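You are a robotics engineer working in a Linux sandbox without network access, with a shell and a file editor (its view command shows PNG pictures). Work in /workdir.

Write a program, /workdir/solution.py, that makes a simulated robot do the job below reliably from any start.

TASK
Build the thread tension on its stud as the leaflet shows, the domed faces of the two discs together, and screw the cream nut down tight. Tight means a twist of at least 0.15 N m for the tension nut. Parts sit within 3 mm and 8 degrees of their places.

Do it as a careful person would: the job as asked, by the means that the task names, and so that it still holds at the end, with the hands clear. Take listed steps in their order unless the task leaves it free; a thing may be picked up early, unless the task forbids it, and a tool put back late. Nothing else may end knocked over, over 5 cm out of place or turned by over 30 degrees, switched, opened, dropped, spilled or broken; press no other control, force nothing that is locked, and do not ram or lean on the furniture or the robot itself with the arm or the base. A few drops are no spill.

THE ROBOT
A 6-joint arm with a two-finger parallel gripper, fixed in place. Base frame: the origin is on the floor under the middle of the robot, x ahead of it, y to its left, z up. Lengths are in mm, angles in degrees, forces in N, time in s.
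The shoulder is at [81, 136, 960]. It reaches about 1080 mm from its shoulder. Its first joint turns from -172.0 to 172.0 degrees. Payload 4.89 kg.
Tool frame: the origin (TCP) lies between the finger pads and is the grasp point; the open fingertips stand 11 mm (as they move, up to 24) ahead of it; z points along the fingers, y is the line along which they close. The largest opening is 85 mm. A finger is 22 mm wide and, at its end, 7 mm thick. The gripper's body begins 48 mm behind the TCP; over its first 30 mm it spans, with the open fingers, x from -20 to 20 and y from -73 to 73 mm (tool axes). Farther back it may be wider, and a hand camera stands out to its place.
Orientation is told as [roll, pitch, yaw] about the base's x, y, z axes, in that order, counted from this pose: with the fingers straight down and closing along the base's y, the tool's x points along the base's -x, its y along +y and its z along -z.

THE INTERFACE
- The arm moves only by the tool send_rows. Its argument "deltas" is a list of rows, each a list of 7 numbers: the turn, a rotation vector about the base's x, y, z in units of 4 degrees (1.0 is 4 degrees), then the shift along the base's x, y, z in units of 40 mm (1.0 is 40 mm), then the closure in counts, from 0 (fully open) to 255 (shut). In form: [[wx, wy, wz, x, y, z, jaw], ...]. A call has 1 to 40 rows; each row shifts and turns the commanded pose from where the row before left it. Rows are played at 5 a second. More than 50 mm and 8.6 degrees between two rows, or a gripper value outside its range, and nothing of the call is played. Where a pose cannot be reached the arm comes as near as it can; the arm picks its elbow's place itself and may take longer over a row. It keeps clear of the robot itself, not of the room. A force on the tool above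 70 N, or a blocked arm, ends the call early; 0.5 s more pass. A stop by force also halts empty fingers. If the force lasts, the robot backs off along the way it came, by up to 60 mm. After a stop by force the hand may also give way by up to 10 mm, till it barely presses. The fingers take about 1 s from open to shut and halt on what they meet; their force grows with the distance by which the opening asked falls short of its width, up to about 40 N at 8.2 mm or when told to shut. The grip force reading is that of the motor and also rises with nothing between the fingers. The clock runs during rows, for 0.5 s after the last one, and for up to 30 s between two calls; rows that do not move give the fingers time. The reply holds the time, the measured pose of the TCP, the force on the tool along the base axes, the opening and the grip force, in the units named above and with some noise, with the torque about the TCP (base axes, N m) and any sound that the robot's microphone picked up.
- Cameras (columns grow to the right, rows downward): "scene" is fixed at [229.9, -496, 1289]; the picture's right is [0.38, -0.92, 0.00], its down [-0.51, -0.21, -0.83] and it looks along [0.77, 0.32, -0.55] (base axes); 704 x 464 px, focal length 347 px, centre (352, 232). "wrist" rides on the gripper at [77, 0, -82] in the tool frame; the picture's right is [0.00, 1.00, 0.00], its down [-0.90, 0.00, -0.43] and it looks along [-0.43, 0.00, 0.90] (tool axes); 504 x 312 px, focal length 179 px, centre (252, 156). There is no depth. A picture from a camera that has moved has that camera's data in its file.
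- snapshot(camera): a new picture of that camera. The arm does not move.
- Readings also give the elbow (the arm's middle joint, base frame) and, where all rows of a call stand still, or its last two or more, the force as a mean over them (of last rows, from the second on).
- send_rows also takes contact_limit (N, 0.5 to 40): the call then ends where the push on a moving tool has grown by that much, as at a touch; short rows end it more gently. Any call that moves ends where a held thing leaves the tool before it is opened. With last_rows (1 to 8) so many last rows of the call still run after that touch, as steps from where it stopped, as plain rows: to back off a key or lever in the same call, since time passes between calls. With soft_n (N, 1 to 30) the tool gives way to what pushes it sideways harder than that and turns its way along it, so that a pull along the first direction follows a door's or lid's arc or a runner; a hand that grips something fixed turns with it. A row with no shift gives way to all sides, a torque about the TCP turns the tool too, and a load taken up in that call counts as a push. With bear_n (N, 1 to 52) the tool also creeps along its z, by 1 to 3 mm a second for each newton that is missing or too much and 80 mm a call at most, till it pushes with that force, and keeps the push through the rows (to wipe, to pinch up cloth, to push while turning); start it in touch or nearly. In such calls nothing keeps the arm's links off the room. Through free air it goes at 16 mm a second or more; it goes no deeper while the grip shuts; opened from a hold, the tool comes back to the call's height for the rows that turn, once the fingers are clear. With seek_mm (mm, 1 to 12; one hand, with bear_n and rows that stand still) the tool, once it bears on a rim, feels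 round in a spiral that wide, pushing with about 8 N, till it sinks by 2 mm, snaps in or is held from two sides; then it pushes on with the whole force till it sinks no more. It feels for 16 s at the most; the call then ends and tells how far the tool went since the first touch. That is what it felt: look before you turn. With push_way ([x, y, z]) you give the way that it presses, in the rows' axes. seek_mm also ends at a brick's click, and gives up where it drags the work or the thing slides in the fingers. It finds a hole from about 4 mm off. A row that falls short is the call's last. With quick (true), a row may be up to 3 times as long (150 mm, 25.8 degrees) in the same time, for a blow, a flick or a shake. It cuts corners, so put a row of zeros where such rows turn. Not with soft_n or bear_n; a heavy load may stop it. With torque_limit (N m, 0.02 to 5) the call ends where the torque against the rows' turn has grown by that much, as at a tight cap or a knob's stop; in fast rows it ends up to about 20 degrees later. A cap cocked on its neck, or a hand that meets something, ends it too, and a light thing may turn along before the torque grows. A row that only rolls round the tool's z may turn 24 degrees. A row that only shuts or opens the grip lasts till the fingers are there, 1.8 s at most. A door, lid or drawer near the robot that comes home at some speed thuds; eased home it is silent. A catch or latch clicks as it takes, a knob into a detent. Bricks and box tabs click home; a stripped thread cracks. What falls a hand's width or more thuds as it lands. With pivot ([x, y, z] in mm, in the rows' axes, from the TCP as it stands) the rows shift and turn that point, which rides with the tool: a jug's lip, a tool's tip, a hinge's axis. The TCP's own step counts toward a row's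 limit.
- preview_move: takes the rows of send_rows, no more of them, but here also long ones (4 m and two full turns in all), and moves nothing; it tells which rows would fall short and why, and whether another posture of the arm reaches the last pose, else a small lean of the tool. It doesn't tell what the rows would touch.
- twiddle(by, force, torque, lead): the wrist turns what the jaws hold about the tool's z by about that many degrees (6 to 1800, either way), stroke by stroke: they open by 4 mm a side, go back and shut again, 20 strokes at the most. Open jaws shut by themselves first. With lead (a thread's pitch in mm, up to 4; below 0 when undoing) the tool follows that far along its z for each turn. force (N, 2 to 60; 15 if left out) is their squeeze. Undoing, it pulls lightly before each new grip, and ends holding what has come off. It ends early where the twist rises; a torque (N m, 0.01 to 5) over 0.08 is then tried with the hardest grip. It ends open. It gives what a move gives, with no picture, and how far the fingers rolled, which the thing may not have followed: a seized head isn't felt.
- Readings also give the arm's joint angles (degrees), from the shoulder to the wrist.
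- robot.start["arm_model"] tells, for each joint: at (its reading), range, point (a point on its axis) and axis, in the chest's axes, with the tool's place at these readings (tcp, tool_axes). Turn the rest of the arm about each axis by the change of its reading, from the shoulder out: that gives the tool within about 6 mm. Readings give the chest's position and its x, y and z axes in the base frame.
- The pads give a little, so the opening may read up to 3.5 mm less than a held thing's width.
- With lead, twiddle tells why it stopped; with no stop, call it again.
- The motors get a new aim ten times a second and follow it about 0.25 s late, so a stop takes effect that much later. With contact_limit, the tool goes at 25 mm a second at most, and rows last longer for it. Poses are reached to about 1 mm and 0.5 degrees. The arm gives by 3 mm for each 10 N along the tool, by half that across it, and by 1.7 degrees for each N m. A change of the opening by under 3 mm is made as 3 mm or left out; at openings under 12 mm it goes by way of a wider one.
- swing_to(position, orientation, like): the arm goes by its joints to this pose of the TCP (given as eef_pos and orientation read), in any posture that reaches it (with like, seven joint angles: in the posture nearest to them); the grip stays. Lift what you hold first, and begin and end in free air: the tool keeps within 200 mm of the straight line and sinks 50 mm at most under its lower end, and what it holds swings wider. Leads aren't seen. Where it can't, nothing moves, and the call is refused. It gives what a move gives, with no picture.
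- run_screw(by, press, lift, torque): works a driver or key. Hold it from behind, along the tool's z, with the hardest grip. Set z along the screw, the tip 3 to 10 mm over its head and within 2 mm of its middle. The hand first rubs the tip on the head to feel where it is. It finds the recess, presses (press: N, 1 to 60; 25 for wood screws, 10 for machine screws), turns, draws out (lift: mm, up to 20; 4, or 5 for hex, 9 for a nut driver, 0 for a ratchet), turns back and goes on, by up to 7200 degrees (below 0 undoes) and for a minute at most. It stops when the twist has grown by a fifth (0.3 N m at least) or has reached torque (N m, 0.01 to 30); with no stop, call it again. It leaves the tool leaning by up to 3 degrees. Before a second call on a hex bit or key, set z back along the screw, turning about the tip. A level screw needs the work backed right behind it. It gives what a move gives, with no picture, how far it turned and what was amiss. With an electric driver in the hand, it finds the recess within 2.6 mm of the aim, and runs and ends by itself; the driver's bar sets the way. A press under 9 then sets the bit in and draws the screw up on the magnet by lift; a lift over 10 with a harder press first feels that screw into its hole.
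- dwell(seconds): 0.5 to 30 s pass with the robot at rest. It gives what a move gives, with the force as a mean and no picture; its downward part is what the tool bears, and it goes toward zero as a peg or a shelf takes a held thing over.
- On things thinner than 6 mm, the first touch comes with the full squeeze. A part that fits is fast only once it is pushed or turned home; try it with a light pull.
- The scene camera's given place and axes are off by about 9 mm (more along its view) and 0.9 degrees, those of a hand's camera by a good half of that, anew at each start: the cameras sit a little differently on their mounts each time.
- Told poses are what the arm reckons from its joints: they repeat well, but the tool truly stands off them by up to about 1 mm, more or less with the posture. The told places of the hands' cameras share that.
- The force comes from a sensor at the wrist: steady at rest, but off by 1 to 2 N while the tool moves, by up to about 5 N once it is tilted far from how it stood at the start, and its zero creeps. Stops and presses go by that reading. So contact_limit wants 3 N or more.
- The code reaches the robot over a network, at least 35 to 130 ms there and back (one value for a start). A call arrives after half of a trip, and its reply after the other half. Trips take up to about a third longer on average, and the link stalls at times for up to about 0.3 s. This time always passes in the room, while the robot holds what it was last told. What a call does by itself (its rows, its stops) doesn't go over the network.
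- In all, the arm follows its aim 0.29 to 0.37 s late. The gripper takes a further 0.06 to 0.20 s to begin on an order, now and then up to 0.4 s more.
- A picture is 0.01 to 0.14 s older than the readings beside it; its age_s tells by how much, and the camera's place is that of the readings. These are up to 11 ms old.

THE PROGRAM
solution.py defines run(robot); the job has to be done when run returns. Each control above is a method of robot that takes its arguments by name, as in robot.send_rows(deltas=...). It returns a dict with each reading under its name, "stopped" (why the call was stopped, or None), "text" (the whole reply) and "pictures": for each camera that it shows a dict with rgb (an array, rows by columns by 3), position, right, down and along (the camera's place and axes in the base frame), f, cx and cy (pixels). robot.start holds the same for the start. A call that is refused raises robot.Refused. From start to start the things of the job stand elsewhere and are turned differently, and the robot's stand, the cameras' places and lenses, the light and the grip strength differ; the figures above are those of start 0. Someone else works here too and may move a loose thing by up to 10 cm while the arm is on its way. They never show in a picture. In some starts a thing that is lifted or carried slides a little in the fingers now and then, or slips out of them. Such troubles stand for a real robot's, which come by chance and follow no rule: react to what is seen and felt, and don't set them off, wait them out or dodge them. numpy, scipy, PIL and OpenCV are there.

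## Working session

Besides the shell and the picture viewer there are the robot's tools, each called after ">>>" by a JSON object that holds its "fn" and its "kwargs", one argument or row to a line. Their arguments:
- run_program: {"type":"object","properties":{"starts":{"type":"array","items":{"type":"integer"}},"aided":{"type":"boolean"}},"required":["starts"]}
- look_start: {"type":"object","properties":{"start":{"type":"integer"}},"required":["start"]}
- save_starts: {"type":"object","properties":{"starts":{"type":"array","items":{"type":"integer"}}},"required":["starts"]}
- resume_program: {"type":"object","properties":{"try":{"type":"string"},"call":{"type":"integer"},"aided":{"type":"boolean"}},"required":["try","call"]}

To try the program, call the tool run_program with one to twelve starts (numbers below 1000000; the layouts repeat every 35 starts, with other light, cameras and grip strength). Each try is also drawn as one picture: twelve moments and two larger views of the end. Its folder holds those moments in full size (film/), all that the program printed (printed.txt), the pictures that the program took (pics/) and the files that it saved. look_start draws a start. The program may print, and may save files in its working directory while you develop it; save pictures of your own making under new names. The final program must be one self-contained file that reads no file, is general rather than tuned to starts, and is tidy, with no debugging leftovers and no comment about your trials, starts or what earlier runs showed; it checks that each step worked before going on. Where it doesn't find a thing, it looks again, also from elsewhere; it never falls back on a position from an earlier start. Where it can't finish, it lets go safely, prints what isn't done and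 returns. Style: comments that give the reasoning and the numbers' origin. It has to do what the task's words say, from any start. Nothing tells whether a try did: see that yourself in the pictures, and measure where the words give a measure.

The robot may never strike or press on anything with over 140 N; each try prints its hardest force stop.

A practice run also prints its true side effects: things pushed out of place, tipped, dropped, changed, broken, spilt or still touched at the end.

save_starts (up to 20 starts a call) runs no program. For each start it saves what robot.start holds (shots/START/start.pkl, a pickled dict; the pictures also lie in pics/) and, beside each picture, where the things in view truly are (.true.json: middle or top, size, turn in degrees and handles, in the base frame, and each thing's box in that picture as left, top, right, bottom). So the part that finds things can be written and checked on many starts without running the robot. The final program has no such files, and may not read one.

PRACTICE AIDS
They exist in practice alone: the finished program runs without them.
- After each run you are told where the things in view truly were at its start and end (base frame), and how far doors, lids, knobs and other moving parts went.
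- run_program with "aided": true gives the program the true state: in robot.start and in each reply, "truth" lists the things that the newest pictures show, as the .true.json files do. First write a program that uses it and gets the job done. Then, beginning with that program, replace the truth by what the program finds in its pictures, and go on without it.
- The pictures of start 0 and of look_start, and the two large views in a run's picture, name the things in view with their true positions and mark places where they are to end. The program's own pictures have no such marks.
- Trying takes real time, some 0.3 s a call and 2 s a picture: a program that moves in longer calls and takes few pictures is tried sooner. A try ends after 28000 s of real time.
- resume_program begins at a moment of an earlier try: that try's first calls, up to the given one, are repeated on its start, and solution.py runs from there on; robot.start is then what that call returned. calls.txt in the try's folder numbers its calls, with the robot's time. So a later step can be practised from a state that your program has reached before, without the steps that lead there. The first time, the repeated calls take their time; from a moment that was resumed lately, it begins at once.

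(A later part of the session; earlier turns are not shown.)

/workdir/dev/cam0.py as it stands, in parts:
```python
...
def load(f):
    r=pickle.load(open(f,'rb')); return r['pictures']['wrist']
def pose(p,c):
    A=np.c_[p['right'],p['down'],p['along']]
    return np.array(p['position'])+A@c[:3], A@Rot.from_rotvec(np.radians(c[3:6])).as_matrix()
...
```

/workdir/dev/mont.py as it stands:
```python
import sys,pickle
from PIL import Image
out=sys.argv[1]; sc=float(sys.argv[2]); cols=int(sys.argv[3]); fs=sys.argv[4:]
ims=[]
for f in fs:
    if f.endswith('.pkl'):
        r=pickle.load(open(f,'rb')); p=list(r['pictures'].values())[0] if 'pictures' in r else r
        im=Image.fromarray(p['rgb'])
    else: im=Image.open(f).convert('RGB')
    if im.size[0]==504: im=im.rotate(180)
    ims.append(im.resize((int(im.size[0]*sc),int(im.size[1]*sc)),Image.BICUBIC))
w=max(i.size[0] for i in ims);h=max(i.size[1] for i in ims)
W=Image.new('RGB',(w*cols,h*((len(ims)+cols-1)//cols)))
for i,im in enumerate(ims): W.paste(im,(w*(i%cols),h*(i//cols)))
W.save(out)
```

View /workdir/dev/m1.png

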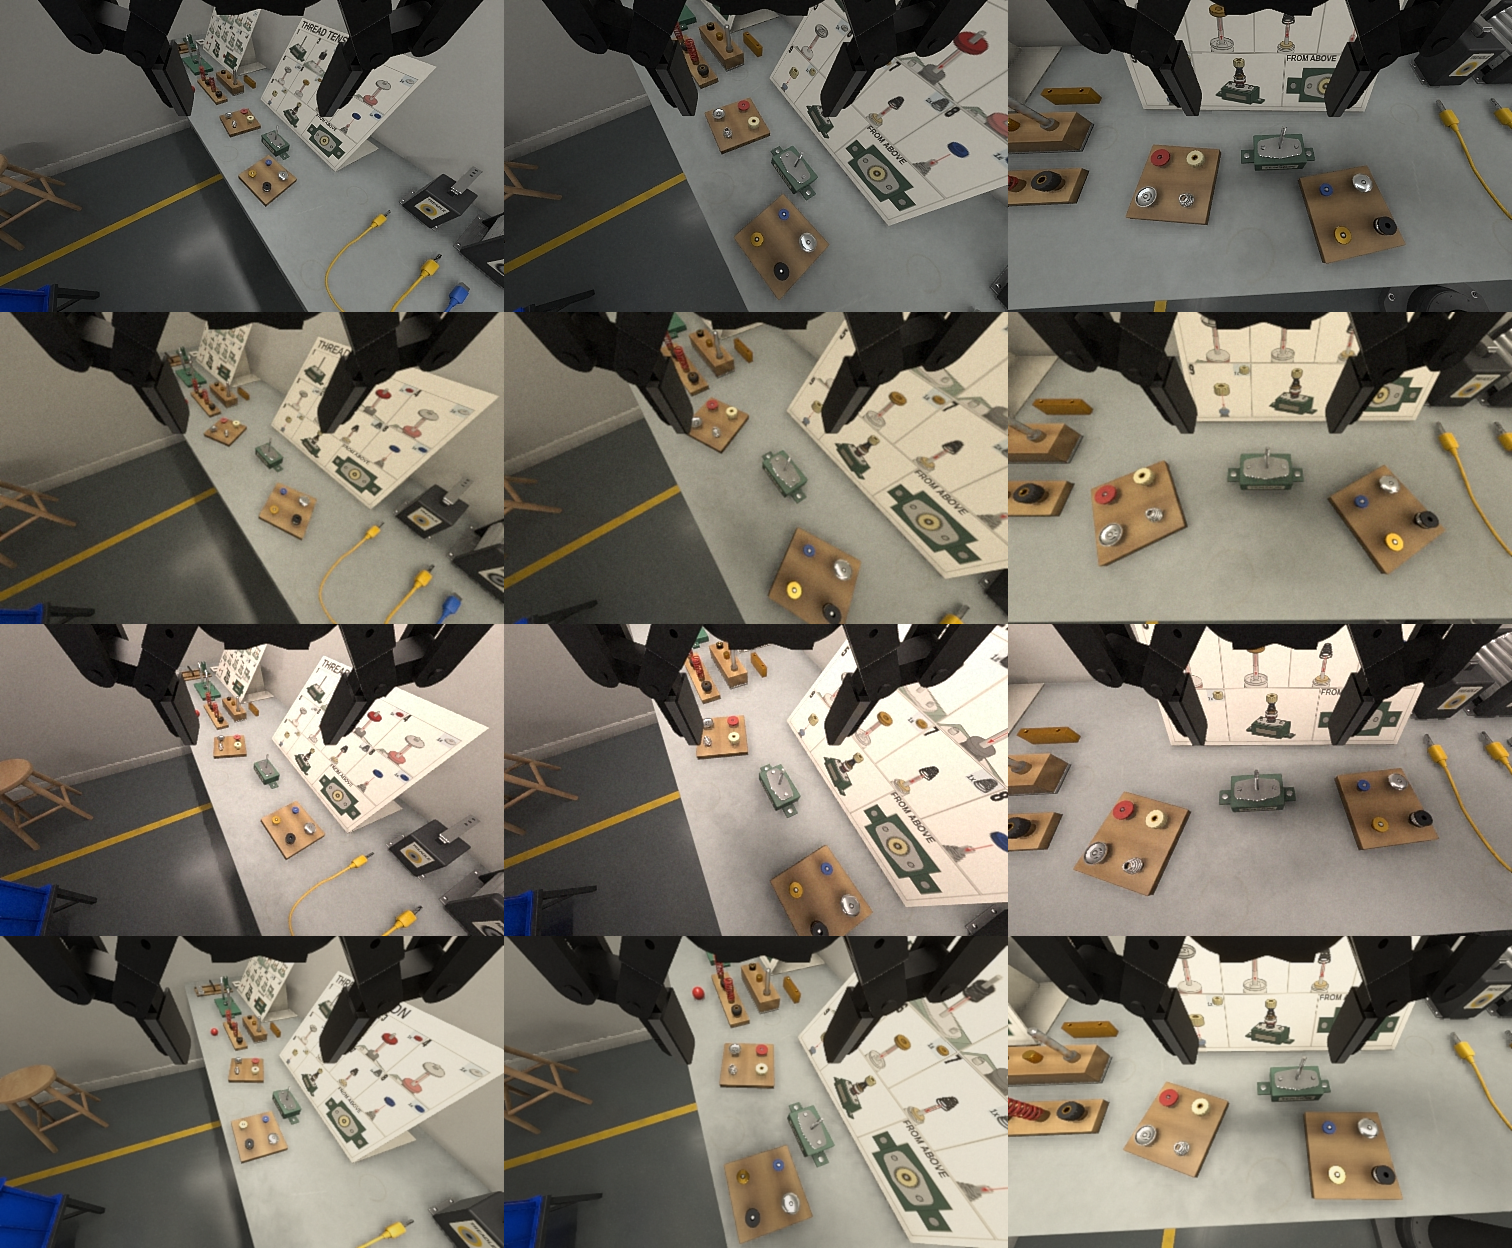

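View /workdir/dev/m2.png

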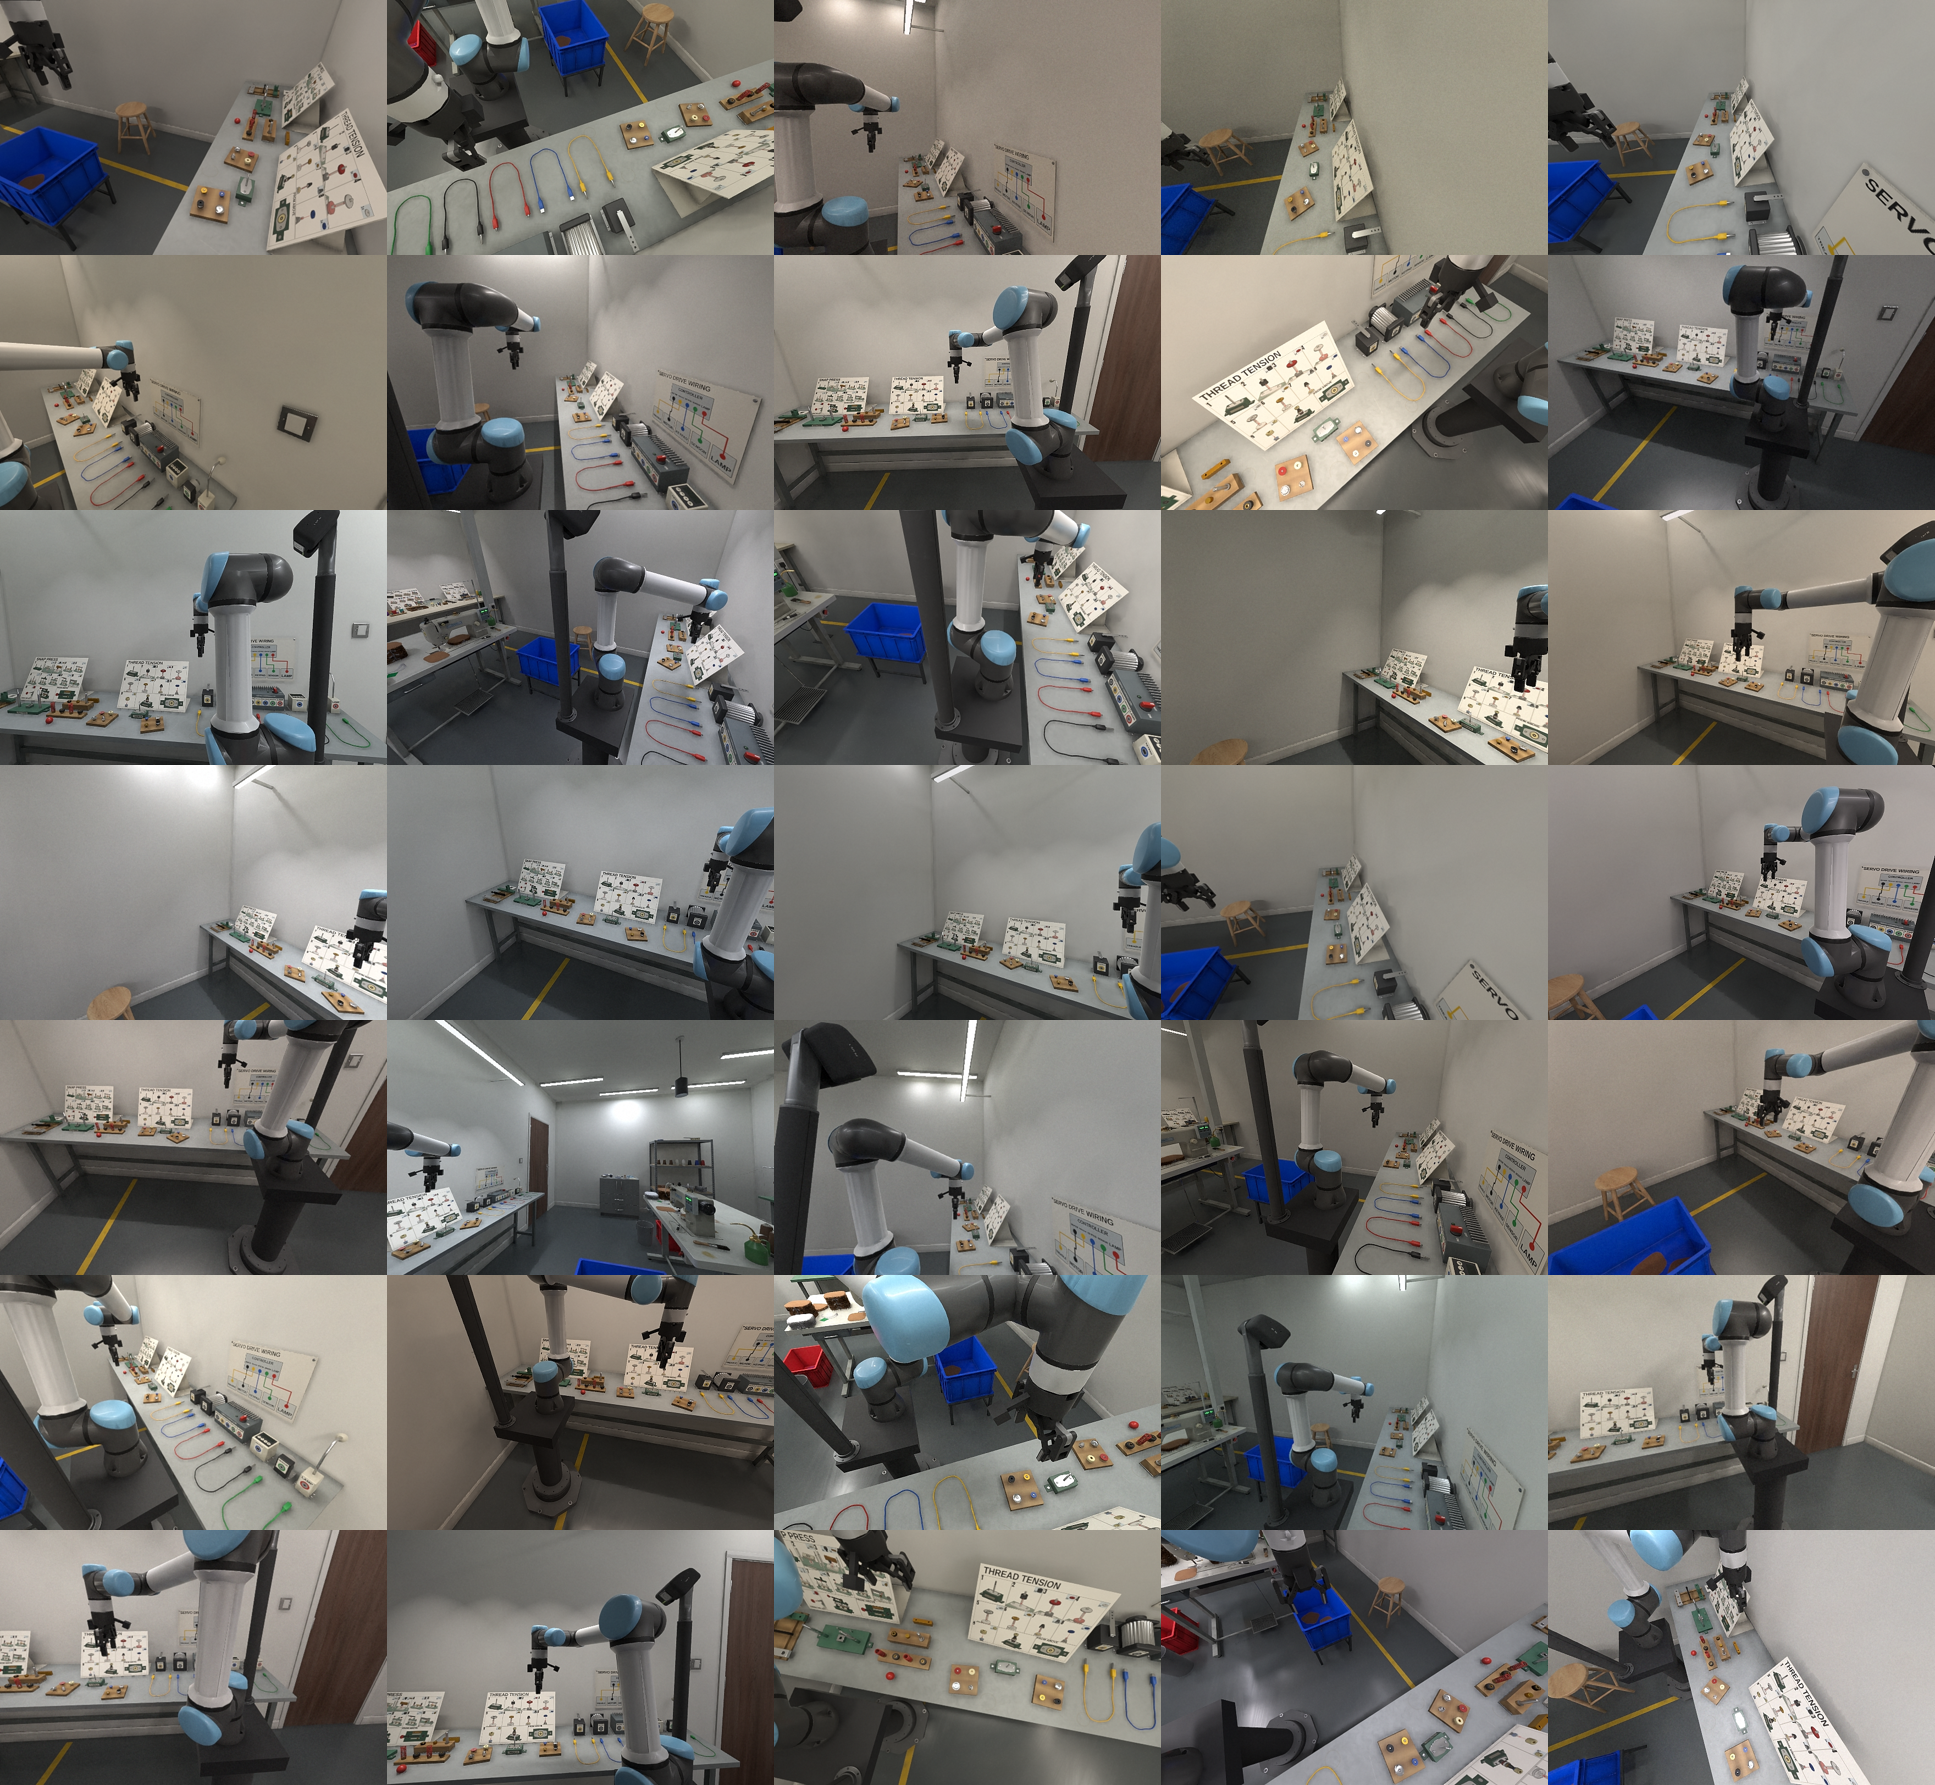

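```bash
cd /workdir && python3 dev/mont.py dev/m1.png 1.25 3 runs/012_start{0,3,6,8,10,11}/v{3,4}.pkl; python3 - <<'E'
import pickle,numpy as np,json,glob
for i in range(35):
    s=pickle.load(open(f'shots/{i}/start.pkl','rb'))
    T=[]
    for f in glob.glob(f'shots/{i}/pics/*.true.json'):
        t=json.load(open(f)); T+= t if isinstance(t,list) else t.get('things',t.get('truth'))
    L=[t for t in T if t['name']=='leaflet']
    P=np.array([t['centre'] for t in T if any(k in t['name'] for k in ('washer','tension','barrel','cone'))])
    c=P.mean(0)
    L=min(L,key=lambda t:np.linalg.norm(np.array(t['centre'])-c))
    w=np.radians(L['yaw']+90); w=np.array([np.cos(w),np.sin(w)])
    j=s['arm_model']
    j0=(j['joints'][0] if isinstance(j,dict) and 'joints' in j else None)
    print(i,np.round(s['eef_pos']),np.round(s['orientation']),'wall',round((np.array(L['centre'][:2])-[60,0])@w+90),round(np.degrees(np.arctan2(w[1],w[0]))),'az',round(np.degrees(np.arctan2(c[1],c[0]-60))),'r',round(np.hypot(P[:,0]-60,P[:,1]).min()),round(np.hypot(P[:,0]-60,P[:,1]).max()),s['chest position'])
print(s['arm_model']); print(s.keys())
E
```

```text
Traceback (most recent call last):
  File "<stdin>", line 10, in <module>
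ValueError: min() iterable argument is empty
```

View /workdir/dev/m1.png

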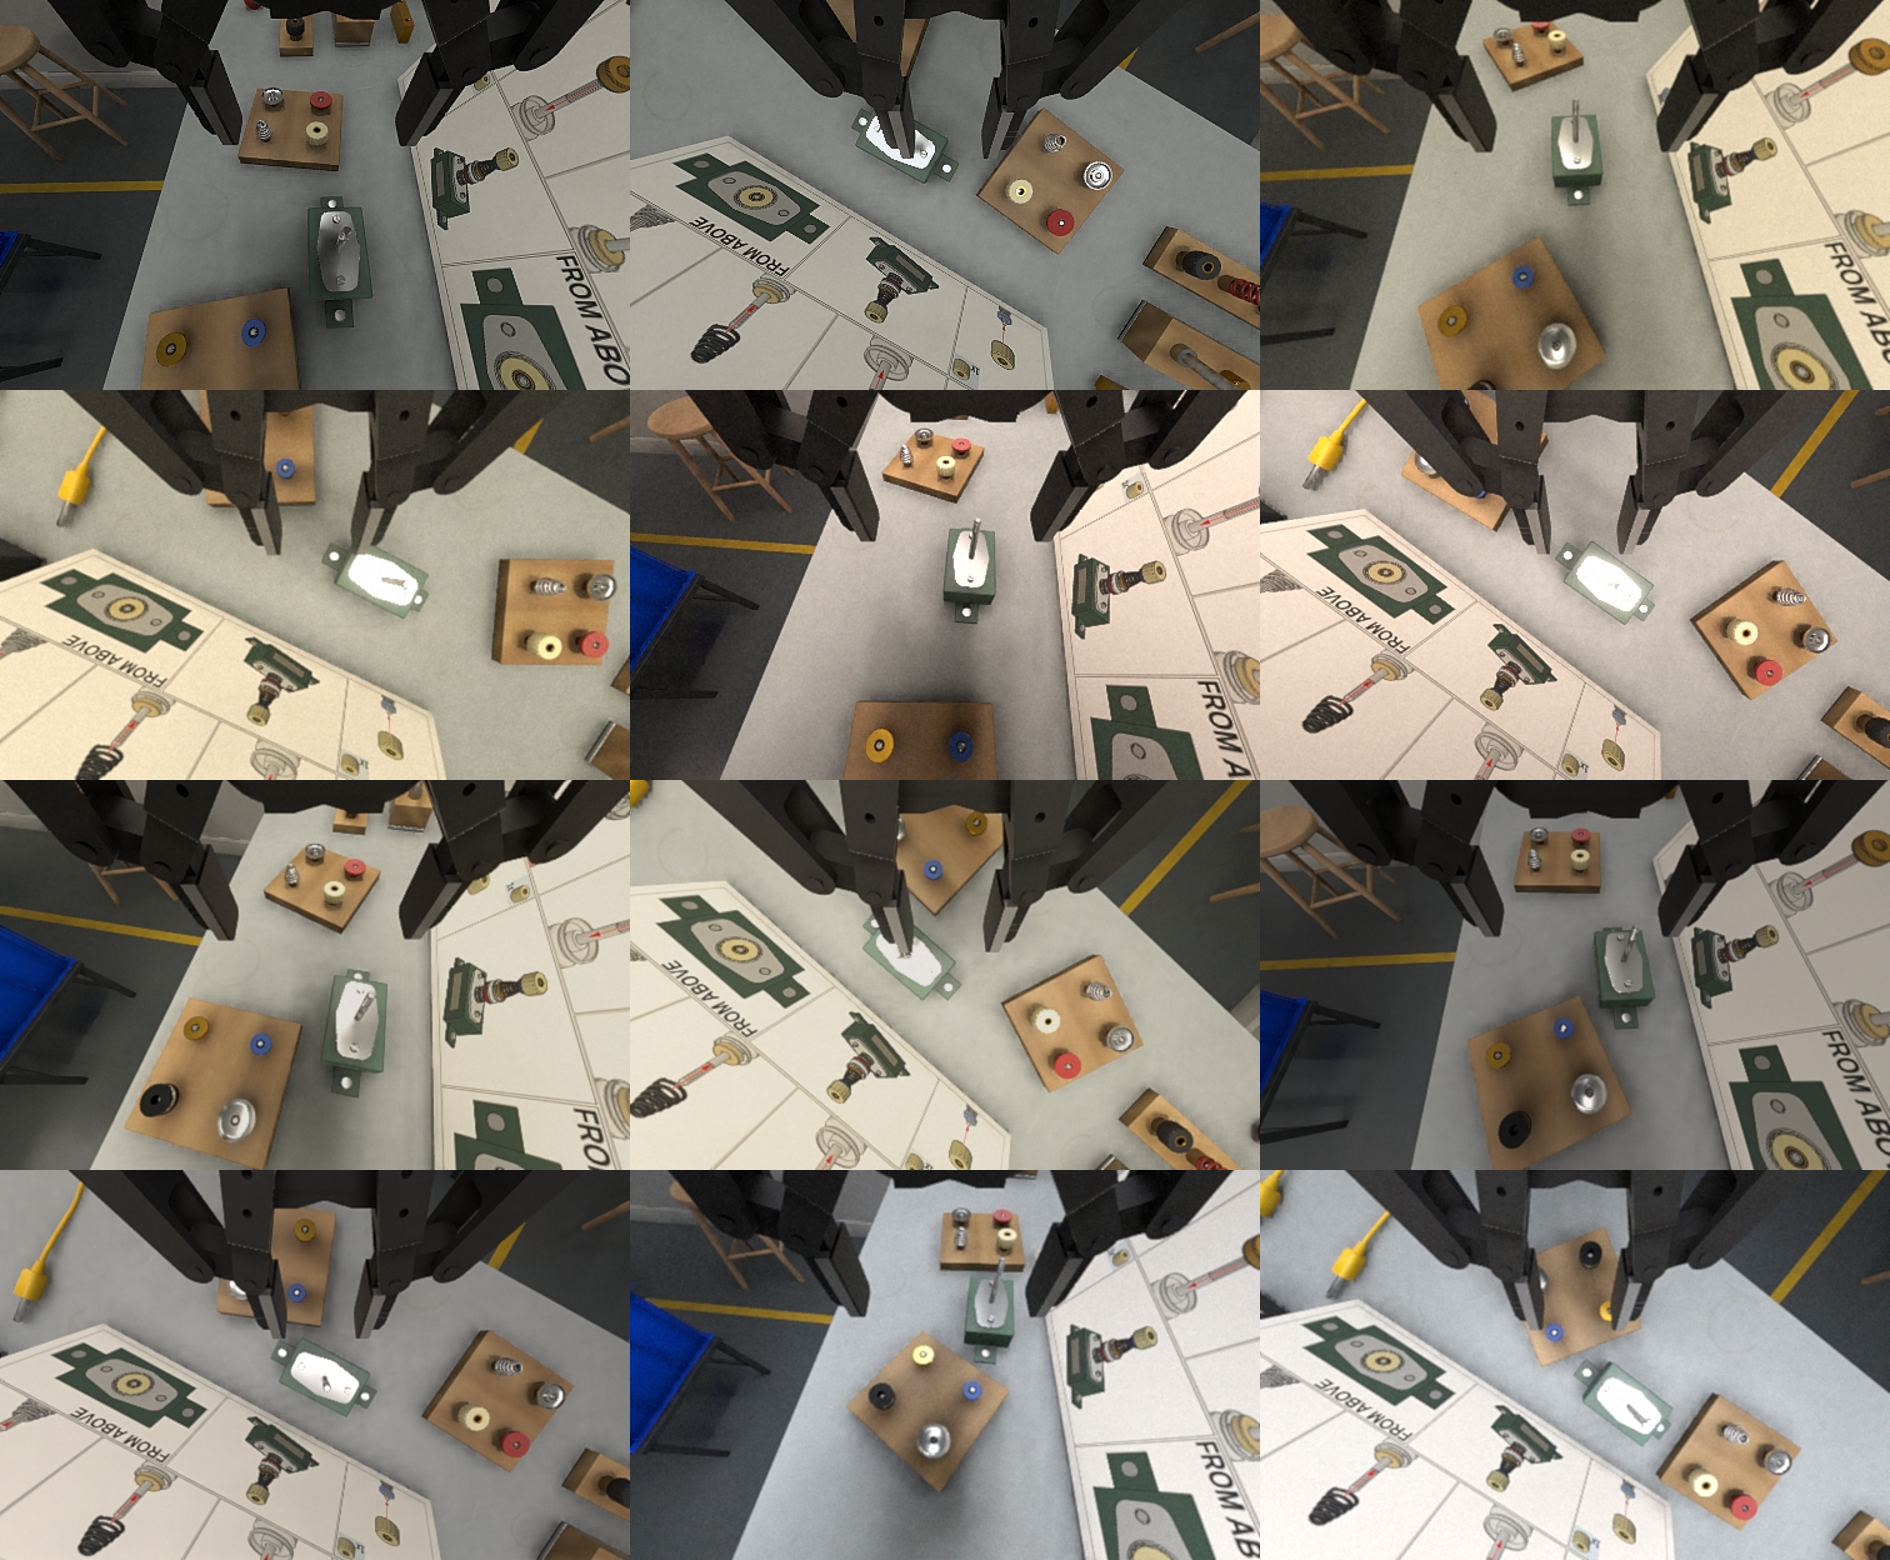

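```bash
cd /workdir && cat > dev/data.py <<'E'
import pickle,numpy as np,json,glob
def start(i):
    s=pickle.load(open(f'/workdir/shots/{i}/start.pkl','rb'))
    T=[]
    for f in glob.glob(f'/workdir/shots/{i}/pics/*.true.json'):
        t=json.load(open(f)); T+= t if isinstance(t,list) else t.get('things',t.get('truth'))
    return s,T
E
python3 - <<'E'
import sys; sys.path.insert(0,'dev')
from data import *
s,T=start(0); print(T[0]); print(sorted(set(t['name'] for t in T)))
print(s['arm_model']); print(s.keys())
E
```

```text
{'name': 'check spring barrel', 'centre': [595.0, -369.0, 770.0], 'size': [22.0, 21.0, 12.0], 'yaw': -172.0, 'tilt': 0, 'foot_top_z': [764.0, 776.0], 'box': [69, 116, 84, 126]}
['check spring barrel', 'cone spring', 'felt washer', 'release washer', 'stop washer', 'tension disc', 'tension nut']
{'at': [-8.78, 0.32, 0.0, 94.68, 95.0, 89.96, -8.75], 'range': [[-170.0, 170.0], [-95.0, 112.0], [0.0, 0.0], [2.0, 164.0], [-66.0, 273.0], [-170.0, 170.0], [-175.0, 175.0]], 'point': [[60.0, 0.0, 0.0], [81.1, 136.4, 0.0], [81.1, 136.4, 0.0], [63.4, 6.6, 425.0], [449.4, -53.1, 390.8], [468.8, 72.5, 390.8], [567.6, 57.3, 290.8]], 'axis': [[0.0, 0.0, 1.0], [0.1526, 0.9883, 0.0], [0.0, 0.0, 0.0], [0.1526, 0.9883, 0.0], [-0.1526, -0.9883, 0.0], [-0.9883, 0.1526, 0.0], [0.0001, 0.0007, -1.0]], 'slides': [False, False, False, False, False, False, False], 'tcp': [567.6, 57.4, 148.8], 'tool_axes': [[-1.0, 0.0005, -0.0001], [0.0005, 1.0, 0.0007], [0.0001, 0.0007, -1.0]]}
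dict_keys(['stopped', 'text', 'time', 'eef_pos', 'orientation', 'force', 'moment', 'gripper_width', 'grip_force', 'joint angles', 'elbow', 'chest position', 'chest axes', 'pictures', 'arm_model'])
```

```bash
cd /workdir && python3 - <<'E'
import sys; sys.path.insert(0,'dev')
from data import *
for i in range(35):
    s,T=start(i)
    P=np.array([t['centre'] for t in T if any(k in t['name'] for k in ('washer','tension','barrel','cone'))])
    A=[t for t in T if t['name'] in('check spring barrel','release washer','stop washer')]
    B=[t for t in T if t['name'] in('felt washer','cone spring','tension nut')]
    c=P.mean(0)
    d=np.mean([t['centre'] for t in A],0)-np.mean([t['centre'] for t in B],0) if A and B else np.zeros(3)
    print(i,np.round(s['eef_pos']),np.round(s['orientation']),'az',round(np.degrees(np.arctan2(c[1],c[0]-60))),'r',round(np.hypot(P[:,0]-60,P[:,1]).min()),round(np.hypot(P[:,0]-60,P[:,1]).max()),s['chest position'],s['arm_model']['point'][0],'B->A',round(np.degrees(np.arctan2(d[1],d[0]))),round(np.linalg.norm(d)),A[0]['yaw'] if A else '',B[0]['yaw'] if B else '',set(t['foot_top_z'][0] for t in A+B),s['joint angles'][6])
E
grep -h "leaflet" runs/012_start*/printed.txt | cut -c1-260 | head -12
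```

```text
0 [ 568.   57. 1109.] [0. 0. 0.] az -31 r 650 969 [-0.1, 0.0, 960.0] [60.0, 0.0, 0.0] B->A 163 244 -172.0 173.0 {764.0} -8.8
1 [  87. -426. 1086.] [0. 0. 0.] az -33 r 633 957 [-0.0, -0.1, 960.0] [60.0, 0.0, 0.0] B->A 175 274 170.0 162.0 {764.0} -104.6
2 [  73.  495. 1104.] [0. 0. 0.] az 70 r 626 918 [0.2, -0.0, 960.0] [60.0, 0.0, 0.0] B->A -86 241 -88.0 -123.0 {764.0} 72.8
3 [ 631.  -89. 1018.] [0. 0. 0.] az -33 r 609 995 [0.0, 0.0, 959.9] [60.0, 0.0, 0.0] B->A 174 356 -152.0 -154.0 {764.0} -22.3
4 [ 345. -286. 1079.] [-0.  0.  0.] az -39 r 616 888 [0.0, -0.0, 960.1] [60.0, 0.0, 0.0] B->A 174 256 -155.0 168.0 {764.0} -64.5
5 [ 546.  127. 1081.] [0. 0. 0.] az 63 r 589 815 [0.2, 0.0, 960.1] [60.0, 0.0, 0.0] B->A -85 226 -116.0 -71.0 {764.0} -0.9
6 [  -6.  560. 1119.] [0. 0. 0.] az 65 r 591 980 [-0.0, -0.2, 960.0] [60.0, 0.0, 0.0] B->A -84 386 -86.0 -109.0 {764.0} 83.1
7 [ 448. -441. 1045.] [0. 0. 0.] az -36 r 682 938 [0.1, 0.0, 960.2] [60.0, 0.0, 0.0] B->A -176 259 -172.0 -161.0 {764.0} -61.8
8 [ 372.  250. 1070.] [0. 0. 0.] az 72 r 610 923 [-0.1, -0.1, 960.0] [60.0, 0.0, 0.0] B->A -106 232 -93.0 -111.0 {764.0} 19.2
9 [ 134. -464. 1064.] [0. 0. 0.] az -32 r 567 908 [0.1, -0.1, 960.0] [60.0, 0.0, 0.0] B->A 159 345 169.0 -178.0 {764.0} -97.4
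10 [ 326. -485. 1102.] [0. 0. 0.] az -32 r 612 936 [-0.1, -0.1, 960.0] [60.0, 0.0, 0.0] B->A 169 287 -160.0 175.0 {764.0} -75.3
11 [ 392.  365. 1046.] [-0.  0.  0.] az 67 r 591 904 [-0.2, 0.1, 959.9] [60.0, 0.0, 0.0] B->A -103 234 -122.0 -86.0 {764.0} 32.0
12 [ 219.  490. 1029.] [ 0. -0.  0.] az 69 r 593 936 [-0.1, -0.1, 960.1] [60.0, 0.0, 0.0] B->A -112 261 -105.0 -84.0 {764.0} 57.0
13 [ 417. -214. 1098.] [0. 0. 0.] az -35 r 578 809 [-0.1, 0.1, 960.0] [60.0, 0.0, 0.0] B->A -163 237 170.0 171.0 {764.0} -49.6
14 [ 517.   32. 1112.] [0. 0. 0.] az -31 r 665 917 [-0.0, -0.0, 960.1] [60.0, 0.0, 0.0] B->A 176 206 174.0 166.0 {764.0} -13.0
15 [ 557. -224. 1064.] [0. 0. 0.] az -28 r 633 915 [0.0, 0.1, 959.9] [60.0, 0.0, 0.0] B->A 172 221 146.0 -153.0 {764.0} -38.6
16 [ 177. -481. 1059.] [ 0. -0.  0.] az -33 r 528 865 [0.0, 0.1, 960.2] [60.0, 0.0, 0.0] B->A 164 331 -160.0 -169.0 {764.0} -92.0
17 [ 184. -408. 1078.] [0. 0. 0.] az -41 r 489 793 [-0.2, 0.2, 960.1] [60.0, 0.0, 0.0] B->A 159 303 -163.0 153.0 {764.0} -91.4
18 [ 559.   43. 1123.] [ 0. -0.  0.] az -37 r 606 941 [-0.0, -0.0, 959.9] [60.0, 0.0, 0.0] B->A 179 315 176.0 172.0 {764.0} -10.6
19 [ 572. -249. 1096.] [-0.  0.  0.] az -37 r 572 891 [-0.1, 0.0, 960.0] [60.0, 0.0, 0.0] B->A 172 288 165.0 -158.0 {764.0} -39.5
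20 [ 325. -336. 1103.] [0. 0. 0.] az -29 r 632 938 [0.0, -0.1, 959.9] [60.0, 0.0, 0.0] B->A 151 277 142.0 -175.0 {764.0} -70.1
21 [ 107.  624. 1076.] [-0.  0.  0.] az 82 r 545 845 [0.1, -0.2, 960.0] [60.0, 0.0, 0.0] B->A 32 295 81.0 38.0 {764.0} 73.3
22 [ 225.  369. 1024.] [0. 0. 0.] az 69 r 591 961 [-0.0, 0.1, 959.9] [60.0, 0.0, 0.0] B->A -108 287 -83.0 -67.0 {764.0} 46.5
23 [ 158.  532. 1068.] [0. 0. 0.] az 71 r 642 940 [-0.1, 0.0, 959.8] [60.0, 0.0, 0.0] B->A -115 216 -91.0 -89.0 {764.0} 65.1
24 [ 555.   73. 1035.] [-0.  0.  0.] az -28 r 583 930 [-0.1, -0.1, 960.1] [60.0, 0.0, 0.0] B->A 175 287 -179.0 151.0 {764.0} -7.1
25 [ 155.  540. 1015.] [0. 0. 0.] az 67 r 537 941 [0.2, 0.1, 959.9] [60.0, 0.0, 0.0] B->A -99 333 -112.0 -89.0 {764.0} 65.9
26 [ 556.   65. 1064.] [ 0.  0. -0.] az 30 r 487 848 [-0.1, 0.1, 960.1] [60.0, 0.0, 0.0] B->A -10 335 -27.0 2.0 {764.0} -7.9
27 [ 414. -466. 1106.] [ 0.  0. -0.] az -38 r 582 888 [-0.3, 0.0, 960.0] [60.0, 0.0, 0.0] B->A -176 302 173.0 171.0 {764.0} -66.0
28 [  83.  468. 1037.] [0. 0. 0.] az 70 r 596 972 [0.2, 0.0, 960.1] [60.0, 0.0, 0.0] B->A -104 294 -94.0 -86.0 {764.0} 70.6
29 [ 214. -484. 1059.] [0. 0. 0.] az -27 r 609 953 [0.2, -0.1, 960.1] [60.0, 0.0, 0.0] B->A 175 301 179.0 180.0 {764.0} -87.6
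30 [ 503. -188. 1050.] [0. 0. 0.] az -29 r 579 936 [0.1, 0.2, 960.0] [60.0, 0.0, 0.0] B->A 167 284 -175.0 173.0 {764.0} -39.2
31 [ 487. -388. 1096.] [0. 0. 0.] az -41 r 575 900 [0.1, -0.1, 959.9] [60.0, 0.0, 0.0] B->A -179 337 -178.0 -168.0 {764.0} -55.7
32 [ 475. -257. 1066.] [0. 0. 0.] az -68 r 498 890 [0.0, 0.0, 960.1] [60.0, 0.0, 0.0] B->A -91 319 -95.0 -84.0 {764.0} -47.7
33 [-155.  551. 1016.] [0. 0. 0.] az 69 r 630 937 [-0.0, -0.2, 960.2] [60.0, 0.0, 0.0] B->A -91 237 -99.0 -70.0 {764.0} 98.2
34 [ 546. -232. 1073.] [0. 0. 0.] az -66 r 486 857 [-0.0, -0.1, 960.0] [60.0, 0.0, 0.0] B->A -92 321 -89.0 -59.0 {764.0} -39.9
[array([ 627., -394.]), array([ 878., -447.])] {'name': 'leaflet', 'centre': [751.0, -680.0, 873.0], 'size': [420.0, 193.0, 265.0], 'yaw': 177.0, 'tilt': 0, 'foot_top_z': [740.0, 1005.0]}
[array([ 578., -430.]), array([ 873., -440.])] {'name': 'leaflet', 'centre': [772.0, -665.0, 873.0], 'size': [420.0, 193.0, 265.0], 'yaw': -178.0, 'tilt': 0, 'foot_top_z': [740.0, 1005.0]}
[array([ 570., -407.]), array([ 852., -425.])] {'name': 'leaflet', 'centre': [636.0, -652.0, 873.0], 'size': [420.0, 193.0, 265.0], 'yaw': 179.0, 'tilt': 0, 'foot_top_z': [740.0, 1005.0]}
[array([334., 557.]), array([373., 807.])] {'name': 'leaflet', 'centre': [559.0, 585.0, 873.0], 'size': [420.0, 193.0, 265.0], 'yaw': -87.0, 'tilt': 0, 'foot_top_z': [740.0, 1005.0]}
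[array([359., 594.]), array([309., 847.])] {'name': 'leaflet', 'centre': [587.0, 741.0, 873.0], 'size': [420.0, 193.0, 265.0], 'yaw': -92.0, 'tilt': 0, 'foot_top_z': [740.0, 1005.0]}
[array([ 548., -424.]), array([ 910., -433.])] {'name': 'leaflet', 'centre': [643.0, -694.0, 873.0], 'size': [420.0, 193.0, 265.0], 'yaw': -180.0, 'tilt': 0, 'foot_top_z': [740.0, 1005.0]}
[array([ 515., -468.]), array([ 780., -454.])] {'name': 'leaflet', 'centre': [629.0, -734.0, 873.0], 'size': [420.0, 193.0, 265.0], 'yaw': -177.0, 'tilt': 0, 'foot_top_z': [740.0, 1005.0]}
[array([360., 540.]), array([303., 782.])] {'name': 'leaflet', 'centre': [574.0, 661.0, 873.0], 'size': [420.0, 193.0, 265.0], 'yaw': -93.0, 'tilt': 0, 'foot_top_z': [740.0, 1005.0]}
[array([409., 527.]), array([380., 897.])] {'name': 'leaflet', 'centre': [631.0, 661.0, 873.0], 'size': [420.0, 193.0, 265.0], 'yaw': -93.0, 'tilt': 0, 'foot_top_z': [740.0, 1005.0]}
[array([ 589., -493.]), array([ 845., -433.])] {'name': 'leaflet', 'centre': [785.0, -674.0, 873.0], 'size': [420.0, 193.0, 265.0], 'yaw': -180.0, 'tilt': 0, 'foot_top_z': [740.0, 1005.0]}
[array([279., 607.]), array([328., 851.])] {'name': 'leaflet', 'centre': [560.0, 678.0, 873.0], 'size': [420.0, 193.0, 265.0], 'yaw': -92.0, 'tilt': 0, 'foot_top_z': [740.0, 1005.0]}
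[array([ 559., -341.]), array([ 885., -400.])] {'name': 'leaflet', 'centre': [720.0, -622.0, 873.0], 'size': [420.0, 193.0, 265.0], 'yaw': -179.0, 'tilt': 0, 'foot_top_z': [740.0, 1005.0]}
```

```bash
cd /workdir && cat > dev/vis.py <<'E'
import cv2
import numpy as np
from scipy import ndimage
from scipy.optimize import least_squares
from scipy.spatial.transform import Rotation

BENCH = 740.0
BOARD = (56.0, 58.0, 12.0)


def turn(degrees):
    c, s = np.cos(np.radians(degrees)), np.sin(np.radians(degrees))
    return np.array([[c, -s, 0], [s, c, 0], [0, 0, 1.0]])


def ramp(value, low, high):
    return np.clip((value - low) / (high - low), 0, 1)


def placed(pose, points):
    """Points of a thing that stands on the bench at pose (x, y, yaw), in the base frame."""
    return np.asarray(points, float) @ turn(pose[2]).T + [pose[0], pose[1], BENCH]


class View:
    def __init__(self, picture, mount=None):
        self.place = np.array(picture['position'], float)
        self.axes = np.column_stack([picture['right'], picture['down'], picture['along']])
        self.focal = picture['f']
        self.centre = np.array([picture['cx'], picture['cy']]) - 0.5
        self.mount = np.zeros(6) if mount is None else mount
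        rgb = np.asarray(picture['rgb'], np.float32)
        light = rgb.mean(2)
        pale = (light > np.percentile(light, 45)) & (rgb.max(2) < 250)
        cast = np.median(rgb[pale] / light[pale, None], axis=0)
        self.white = float(np.median(light[pale]))
        self.rgb = rgb / cast.astype(np.float32) / self.white
        self.light = self.rgb.mean(2)
        r, g, b = np.moveaxis(np.log(cv2.GaussianBlur(self.rgb, (0, 0), 0.7) + 0.06), 2, 0)
        self.warm = r - b
        self.red = r - g
        self.green = g - (r + b) / 2

    def camera(self, mount=None):
        mount = self.mount if mount is None else mount
        return (self.place + self.axes @ mount[:3],
                self.axes @ Rotation.from_rotvec(np.radians(mount[3:])).as_matrix())

    def project(self, points, mount=None):
        place, axes = self.camera(mount)
        local = (points - place) @ axes
        return local[..., :2] / np.maximum(local[..., 2:], 1.0) * self.focal + self.centre

    def shows(self, pixels):
        rows, cols = self.light.shape
        return ((pixels >= 1) & (pixels <= [cols - 2, rows - 2])).all(-1)

    @staticmethod
    def sample(image, pixels):
        at = [pixels[..., 1], pixels[..., 0]]
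        if image.ndim == 3:
            return np.stack([ndimage.map_coordinates(image[..., k], at, order=1, mode='nearest') for k in range(3)], -1)
        return ndimage.map_coordinates(image, at, order=1, mode='nearest')

    def wood(self):
        hue = self.red / np.maximum(self.warm, 0.05)
        return ramp(self.warm, 0.15, 0.32) * ramp(hue, 0.15, 0.28) * ramp(hue, 0.8, 0.6)

    def paint(self):
        return ramp(self.green, 0.04, 0.12) * ramp(self.red, -0.02, -0.1)


CELL = 5.0


def plan_view(view, image, height, centre, reach):
    ticks = np.arange(-reach, reach + 1, CELL)
    x, y = np.meshgrid(centre[0] + ticks, centre[1] + ticks)
    pixels = view.project(np.dstack([x, y, np.full_like(x, height)]))
    return (view.sample(image, pixels) * view.shows(pixels)).astype(np.float32), x, y


def box_kernel(yaw, u_range, v_range):
    ticks = np.arange(-100, 101, CELL)
    x, y = np.meshgrid(ticks, ticks)
    u, v, _ = np.moveaxis(np.dstack([x, y, 0 * x]) @ turn(yaw), 2, 0)
    inside = (u >= u_range[0]) & (u <= u_range[1]) & (v >= v_range[0]) & (v <= v_range[1])
    return (inside / inside.sum()).astype(np.float32)


def peaks(score, yaws, x, y, least, apart):
    best = score.max(0)
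    rows, cols = np.nonzero((best == ndimage.maximum_filter(best, int(apart / CELL))) & (best > least))
    found = [(best[r, c], np.array([x[r, c], y[r, c], yaws[score[:, r, c].argmax()]])) for r, c in zip(rows, cols)]
    return sorted(found, key=lambda f: -f[0])


def spot_boards(view, centre, reach):
    wood, x, y = plan_view(view, view.wood(), BENCH + 9, centre, reach)
    yaws = np.arange(0, 90, 7.5)
    score = []
    for yaw in yaws:
        sides = [cv2.filter2D(wood, -1, box_kernel(yaw + k, (66, 80), (-50, 50))) for k in (0, 90, 180, 270)]
        rims = [cv2.filter2D(wood, -1, box_kernel(yaw + k, (30, 55), (-55, 55))) for k in (0, 90, 180, 270)]
        whole = cv2.filter2D(wood, -1, box_kernel(yaw, (-55, 55), (-55, 55)))
        score.append((whole + np.min(rims, 0)) / 2 - (np.mean(sides, 0) + np.max(sides, 0)) / 2)
    return peaks(np.array(score), yaws, x, y, 0.1, 120)


def spot_kit(view, axis=(60, 0)):
    boards = [b for b in spot_boards(view, axis, 1100)[:8] if 350 < np.hypot(*(b[1][:2] - axis)) < 1150]
    best = (0, None, None)
    for i, (s1, p1) in enumerate(boards):
        for s2, p2 in boards[:i]:
            if 140 < np.linalg.norm((p1 - p2)[:2]) < 520:
                paint, x, y = plan_view(view, view.paint(), BENCH + 18, (p1 + p2) / 2, 150)
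                g = cv2.blur(paint, (13, 13)).max()
                score = min(s1, s2) + (s1 + s2) / 4 + min(g, 0.3)
                if score > best[0]:
                    best = (score, p1, p2)
    return best
E
cat > dev/t3.py <<'E'
import sys,time; sys.path.insert(0,'dev')
from data import *; from vis import *
def boards(T):
    out=[]
    for nm,(u,v) in (('check spring barrel',(28,-30)),('felt washer',(-28,30))):
        t=[t for t in T if t['name']==nm]
        if t: out.append(np.r_[np.array(t[0]['centre'][:2])-(turn(t[0]['yaw'])@[u,v,0])[:2],t[0]['yaw']])
    return out
if __name__=='__main__':
  for i in range(35):
    s,T=start(i); B=boards(T); line=f'{i:2d} '
    pics=[s['pictures']['scene'],s['pictures']['wrist']]
    if i<12: pics.append(pickle.load(open(f'runs/012_start{i}/v0.pkl','rb'))['pictures']['wrist'])
    for p in pics:
        t=time.time(); sc,p1,p2=spot_kit(View(p))
        e=[round(min(np.linalg.norm((q-b)[:2]) for b in B)) for q in (p1,p2)] if sc else None
        line+=f'| {sc:.2f} {str(e):12s} '
    print(line,round(time.time()-t,1))
E
python3 dev/t3.py
```

```text
 0 | 1.47 [39, 29]     | 1.52 [15, 14]     | 1.41 [3, 3]        1.0
 1 | 1.41 [25, 20]     | 1.39 [9, 10]      | 1.39 [3, 5]        1.0
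 2 | 1.35 [17, 27]     | 1.22 [4, 9]       | 1.44 [8, 7]        1.0
 3 | 1.48 [15, 13]     | 1.34 [5, 5]       | 1.40 [2, 2]        1.0
 4 | 1.50 [17, 12]     | 1.35 [10, 5]      | 1.39 [10, 10]      1.0
 5 | 1.56 [22, 264]    | 0.19 [696, 891]   | 1.42 [241, 8]      1.0
 6 | 1.39 [340, 21]    | 1.16 [367, 15]    | 1.42 [6, 355]      1.0
 7 | 1.44 [24, 20]     | 1.41 [2, 10]      | 1.37 [2, 6]        1.0
 8 | 1.15 [20, 18]     | 0.00 None         | 1.41 [8, 18]       1.1
 9 | 1.53 [26, 355]    | 1.59 [346, 11]    | 1.44 [8, 337]      1.0
10 | 1.52 [52, 40]     | 1.47 [13, 16]     | 1.39 [9, 13]       1.0
11 | 1.41 [59, 55]     | 1.45 [9, 17]      | 1.40 [12, 6]       1.0
12 | 1.42 [55, 46]     | 1.45 [7, 14]       1.0
13 | 1.58 [10, 12]     | 1.32 [15, 12]      1.0
14 | 1.63 [42, 44]     | 1.48 [15, 14]      1.0
15 | 1.50 [14, 19]     | 1.19 [19, 8]       1.0
16 | 1.47 [336, 10]    | 0.87 [316, 5]      1.0
17 | 1.54 [21, 316]    | 1.44 [300, 7]      1.0
18 | 1.46 [22, 26]     | 1.50 [19, 16]      1.0
19 | 0.90 [369, 86]    | 1.27 [316, 10]     1.0
20 | 1.28 [11, 3]      | 1.51 [1, 4]        1.0
21 | 1.36 [4, 329]     | 1.13 [315, 5]      1.1
22 | 1.48 [38, 47]     | 1.47 [9, 11]       1.0
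23 | 1.26 [28, 17]     | 1.44 [3, 14]       1.0
24 | 1.59 [38, 28]     | 1.52 [4, 2]        1.0
25 | 1.36 [13, 14]     | 1.42 [8, 11]       1.0
26 | 1.35 [28, 24]     | 1.09 [18, 13]      1.0
27 | 1.41 [7, 1]       | 1.36 [4, 12]       1.0
28 | 1.48 [36, 29]     | 1.21 [7, 11]       1.0
29 | 1.53 [30, 32]     | 1.50 [11, 9]       1.0
30 | 1.54 [30, 8]      | 1.10 [26, 4]       1.0
31 | 1.31 [47, 31]     | 1.40 [7, 1]        1.0
32 | 1.37 [8, 1]       | 0.45 [277, 19]     1.0
33 | 1.36 [6, 6]       | 0.92 [40, 15]      1.0
34 | 0.98 [13, 15]     | 0.27 [53, 262]     1.0
```

```bash
cd /workdir && python3 - <<'E'
import re
s=open('dev/t3.py').read()
s=s.replace("""    for nm,(u,v) in (('check spring barrel',(28,-30)),('felt washer',(-28,30))):
        t=[t for t in T if t['name']==nm]
        if t: out.append(np.r_[np.array(t[0]['centre'][:2])-(turn(t[0]['yaw'])@[u,v,0])[:2],t[0]['yaw']])
""","""    for G in ({'check spring barrel':(28,-30),'release washer':(-28,-30),'stop washer':(-28,30)},{'felt washer':(-28,30),'cone spring':(28,-30),'tension nut':(28,30)}):
        ts=[t for t in T if t['name'] in G]
        if ts: out.append(np.mean([np.r_[np.array(t['centre'][:2])-(turn(t['yaw'])@[*G[t['name']],0])[:2],ts[0]['yaw']] for t in ts],0))
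""")
open('dev/t3.py','w').write(s)
E
python3 - <<'E'
import sys; sys.path.insert(0,'/workdir/dev')
from data import *
for i in (5,6,9,16,17,19,21):
    s,T=start(i)
    seen=set()
    for t in T:
        k=(t['name'],tuple(t['centre']))
        if k not in seen: print(i,t['name'],t['centre'],t['yaw']); seen.add(k)
E
```

```text
5 check spring barrel [320.0, 528.0, 770.0] -116.0
5 tension disc [374.0, 502.0, 766.0] -116.0
5 stop washer [399.0, 552.0, 766.0] -116.0
5 tension nut [340.0, 765.0, 770.0] -71.0
5 blue plug [448.0, 185.0, 747.0] -90.0
5 yellow plug [457.0, 235.0, 748.0] -90.0
5 yellow plug [457.0, 345.0, 748.0] -90.0Traceback (most recent call last):
  File "<stdin>", line 8, in <module>
KeyError: 'yaw'
```

```bash
cd /workdir && python3 dev/t3.py | awk 'NR==6||NR==7||NR==10||NR==17||NR==18||NR==20||NR==22||NR==33||NR==35'; python3 - <<'E'
import sys; sys.path.insert(0,'/workdir/dev')
from data import *
for i in (6,9,11,16,17,19,21):
    s,T=start(i)
    seen=set()
    for t in T:
        k=(t['name'],tuple(t.get('centre',())))
        if k not in seen and any(k in t['name'] for k in ('washer','tension','barrel','cone')): print(i,t['name'],t['centre'],t['yaw'],end='; '); seen.add(k)
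    print()
E
```

```text
 5 | 1.56 [22, 22]     | 0.19 [696, 890]   | 1.42 [7, 7]        1.0
 6 | 1.39 [33, 21]     | 1.16 [22, 15]     | 1.42 [6, 17]       1.0
 9 | 1.53 [26, 42]     | 1.59 [14, 11]     | 1.44 [8, 6]        1.0
16 | 1.47 [8, 10]      | 0.87 [15, 5]       1.0
17 | 1.54 [21, 24]     | 1.44 [19, 6]       1.0
19 | 0.90 [85, 86]     | 1.27 [10, 9]       1.3
21 | 1.36 [4, 9]       | 1.13 [12, 6]       1.2
32 | 1.37 [8, 1]       | 0.45 [277, 19]     1.2
34 | 0.98 [13, 15]     | 0.27 [53, 262]     1.2
6 check spring barrel [381.0, 496.0, 770.0] -86.0; 6 tension disc [441.0, 501.0, 766.0] -86.0; 6 tension disc [361.0, 933.0, 766.0] -109.0; 6 cone spring [343.0, 880.0, 772.0] -109.0; 
9 check spring barrel [537.0, -307.0, 770.0] 169.0; 9 tension disc [525.0, -365.0, 766.0] 169.0; 9 tension nut [859.0, -431.0, 770.0] -178.0; 
11 check spring barrel [294.0, 549.0, 770.0] -122.0; 11 felt washer [401.0, 837.0, 766.0] -86.0; 11 tension disc [345.0, 518.0, 766.0] -122.0; 11 tension disc [341.0, 833.0, 766.0] -86.0; 11 release washer [323.0, 597.0, 766.0] -122.0; 11 cone spring [345.0, 777.0, 772.0] -86.0; 11 stop washer [374.0, 565.0, 766.0] -122.0; 11 tension nut [405.0, 781.0, 770.0] -86.0; 
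16 check spring barrel [463.0, -341.0, 770.0] -160.0; 16 tension disc [484.0, -397.0, 766.0] -160.0; 16 tension disc [851.0, -351.0, 766.0] -169.0; 16 release washer [516.0, -322.0, 766.0] -160.0; 16 tension nut [808.0, -421.0, 770.0] -169.0; 
17 check spring barrel [406.0, -345.0, 770.0] -163.0; 17 tension disc [424.0, -402.0, 766.0] -163.0; 17 release washer [459.0, -328.0, 766.0] -163.0; 17 tension nut [715.0, -447.0, 770.0] 153.0; 
19 check spring barrel [480.0, -389.0, 770.0] 165.0; 19 tension disc [464.0, -447.0, 766.0] 165.0; 19 tension disc [836.0, -409.0, 766.0] -158.0; 19 release washer [534.0, -404.0, 766.0] 165.0; 19 cone spring [784.0, -430.0, 772.0] -158.0; 19 stop washer [518.0, -462.0, 766.0] 165.0; 19 tension nut [807.0, -485.0, 770.0] -158.0; 
21 felt washer [14.0, 592.0, 766.0] 38.0; 21 tension disc [286.0, 814.0, 766.0] 81.0; 21 tension disc [51.0, 545.0, 766.0] 38.0; 21 release washer [336.0, 749.0, 766.0] 81.0; 21 cone spring [95.0, 580.0, 772.0] 38.0; 21 stop washer [277.0, 759.0, 766.0] 81.0; 21 tension nut [58.0, 627.0, 770.0] 38.0; 
```

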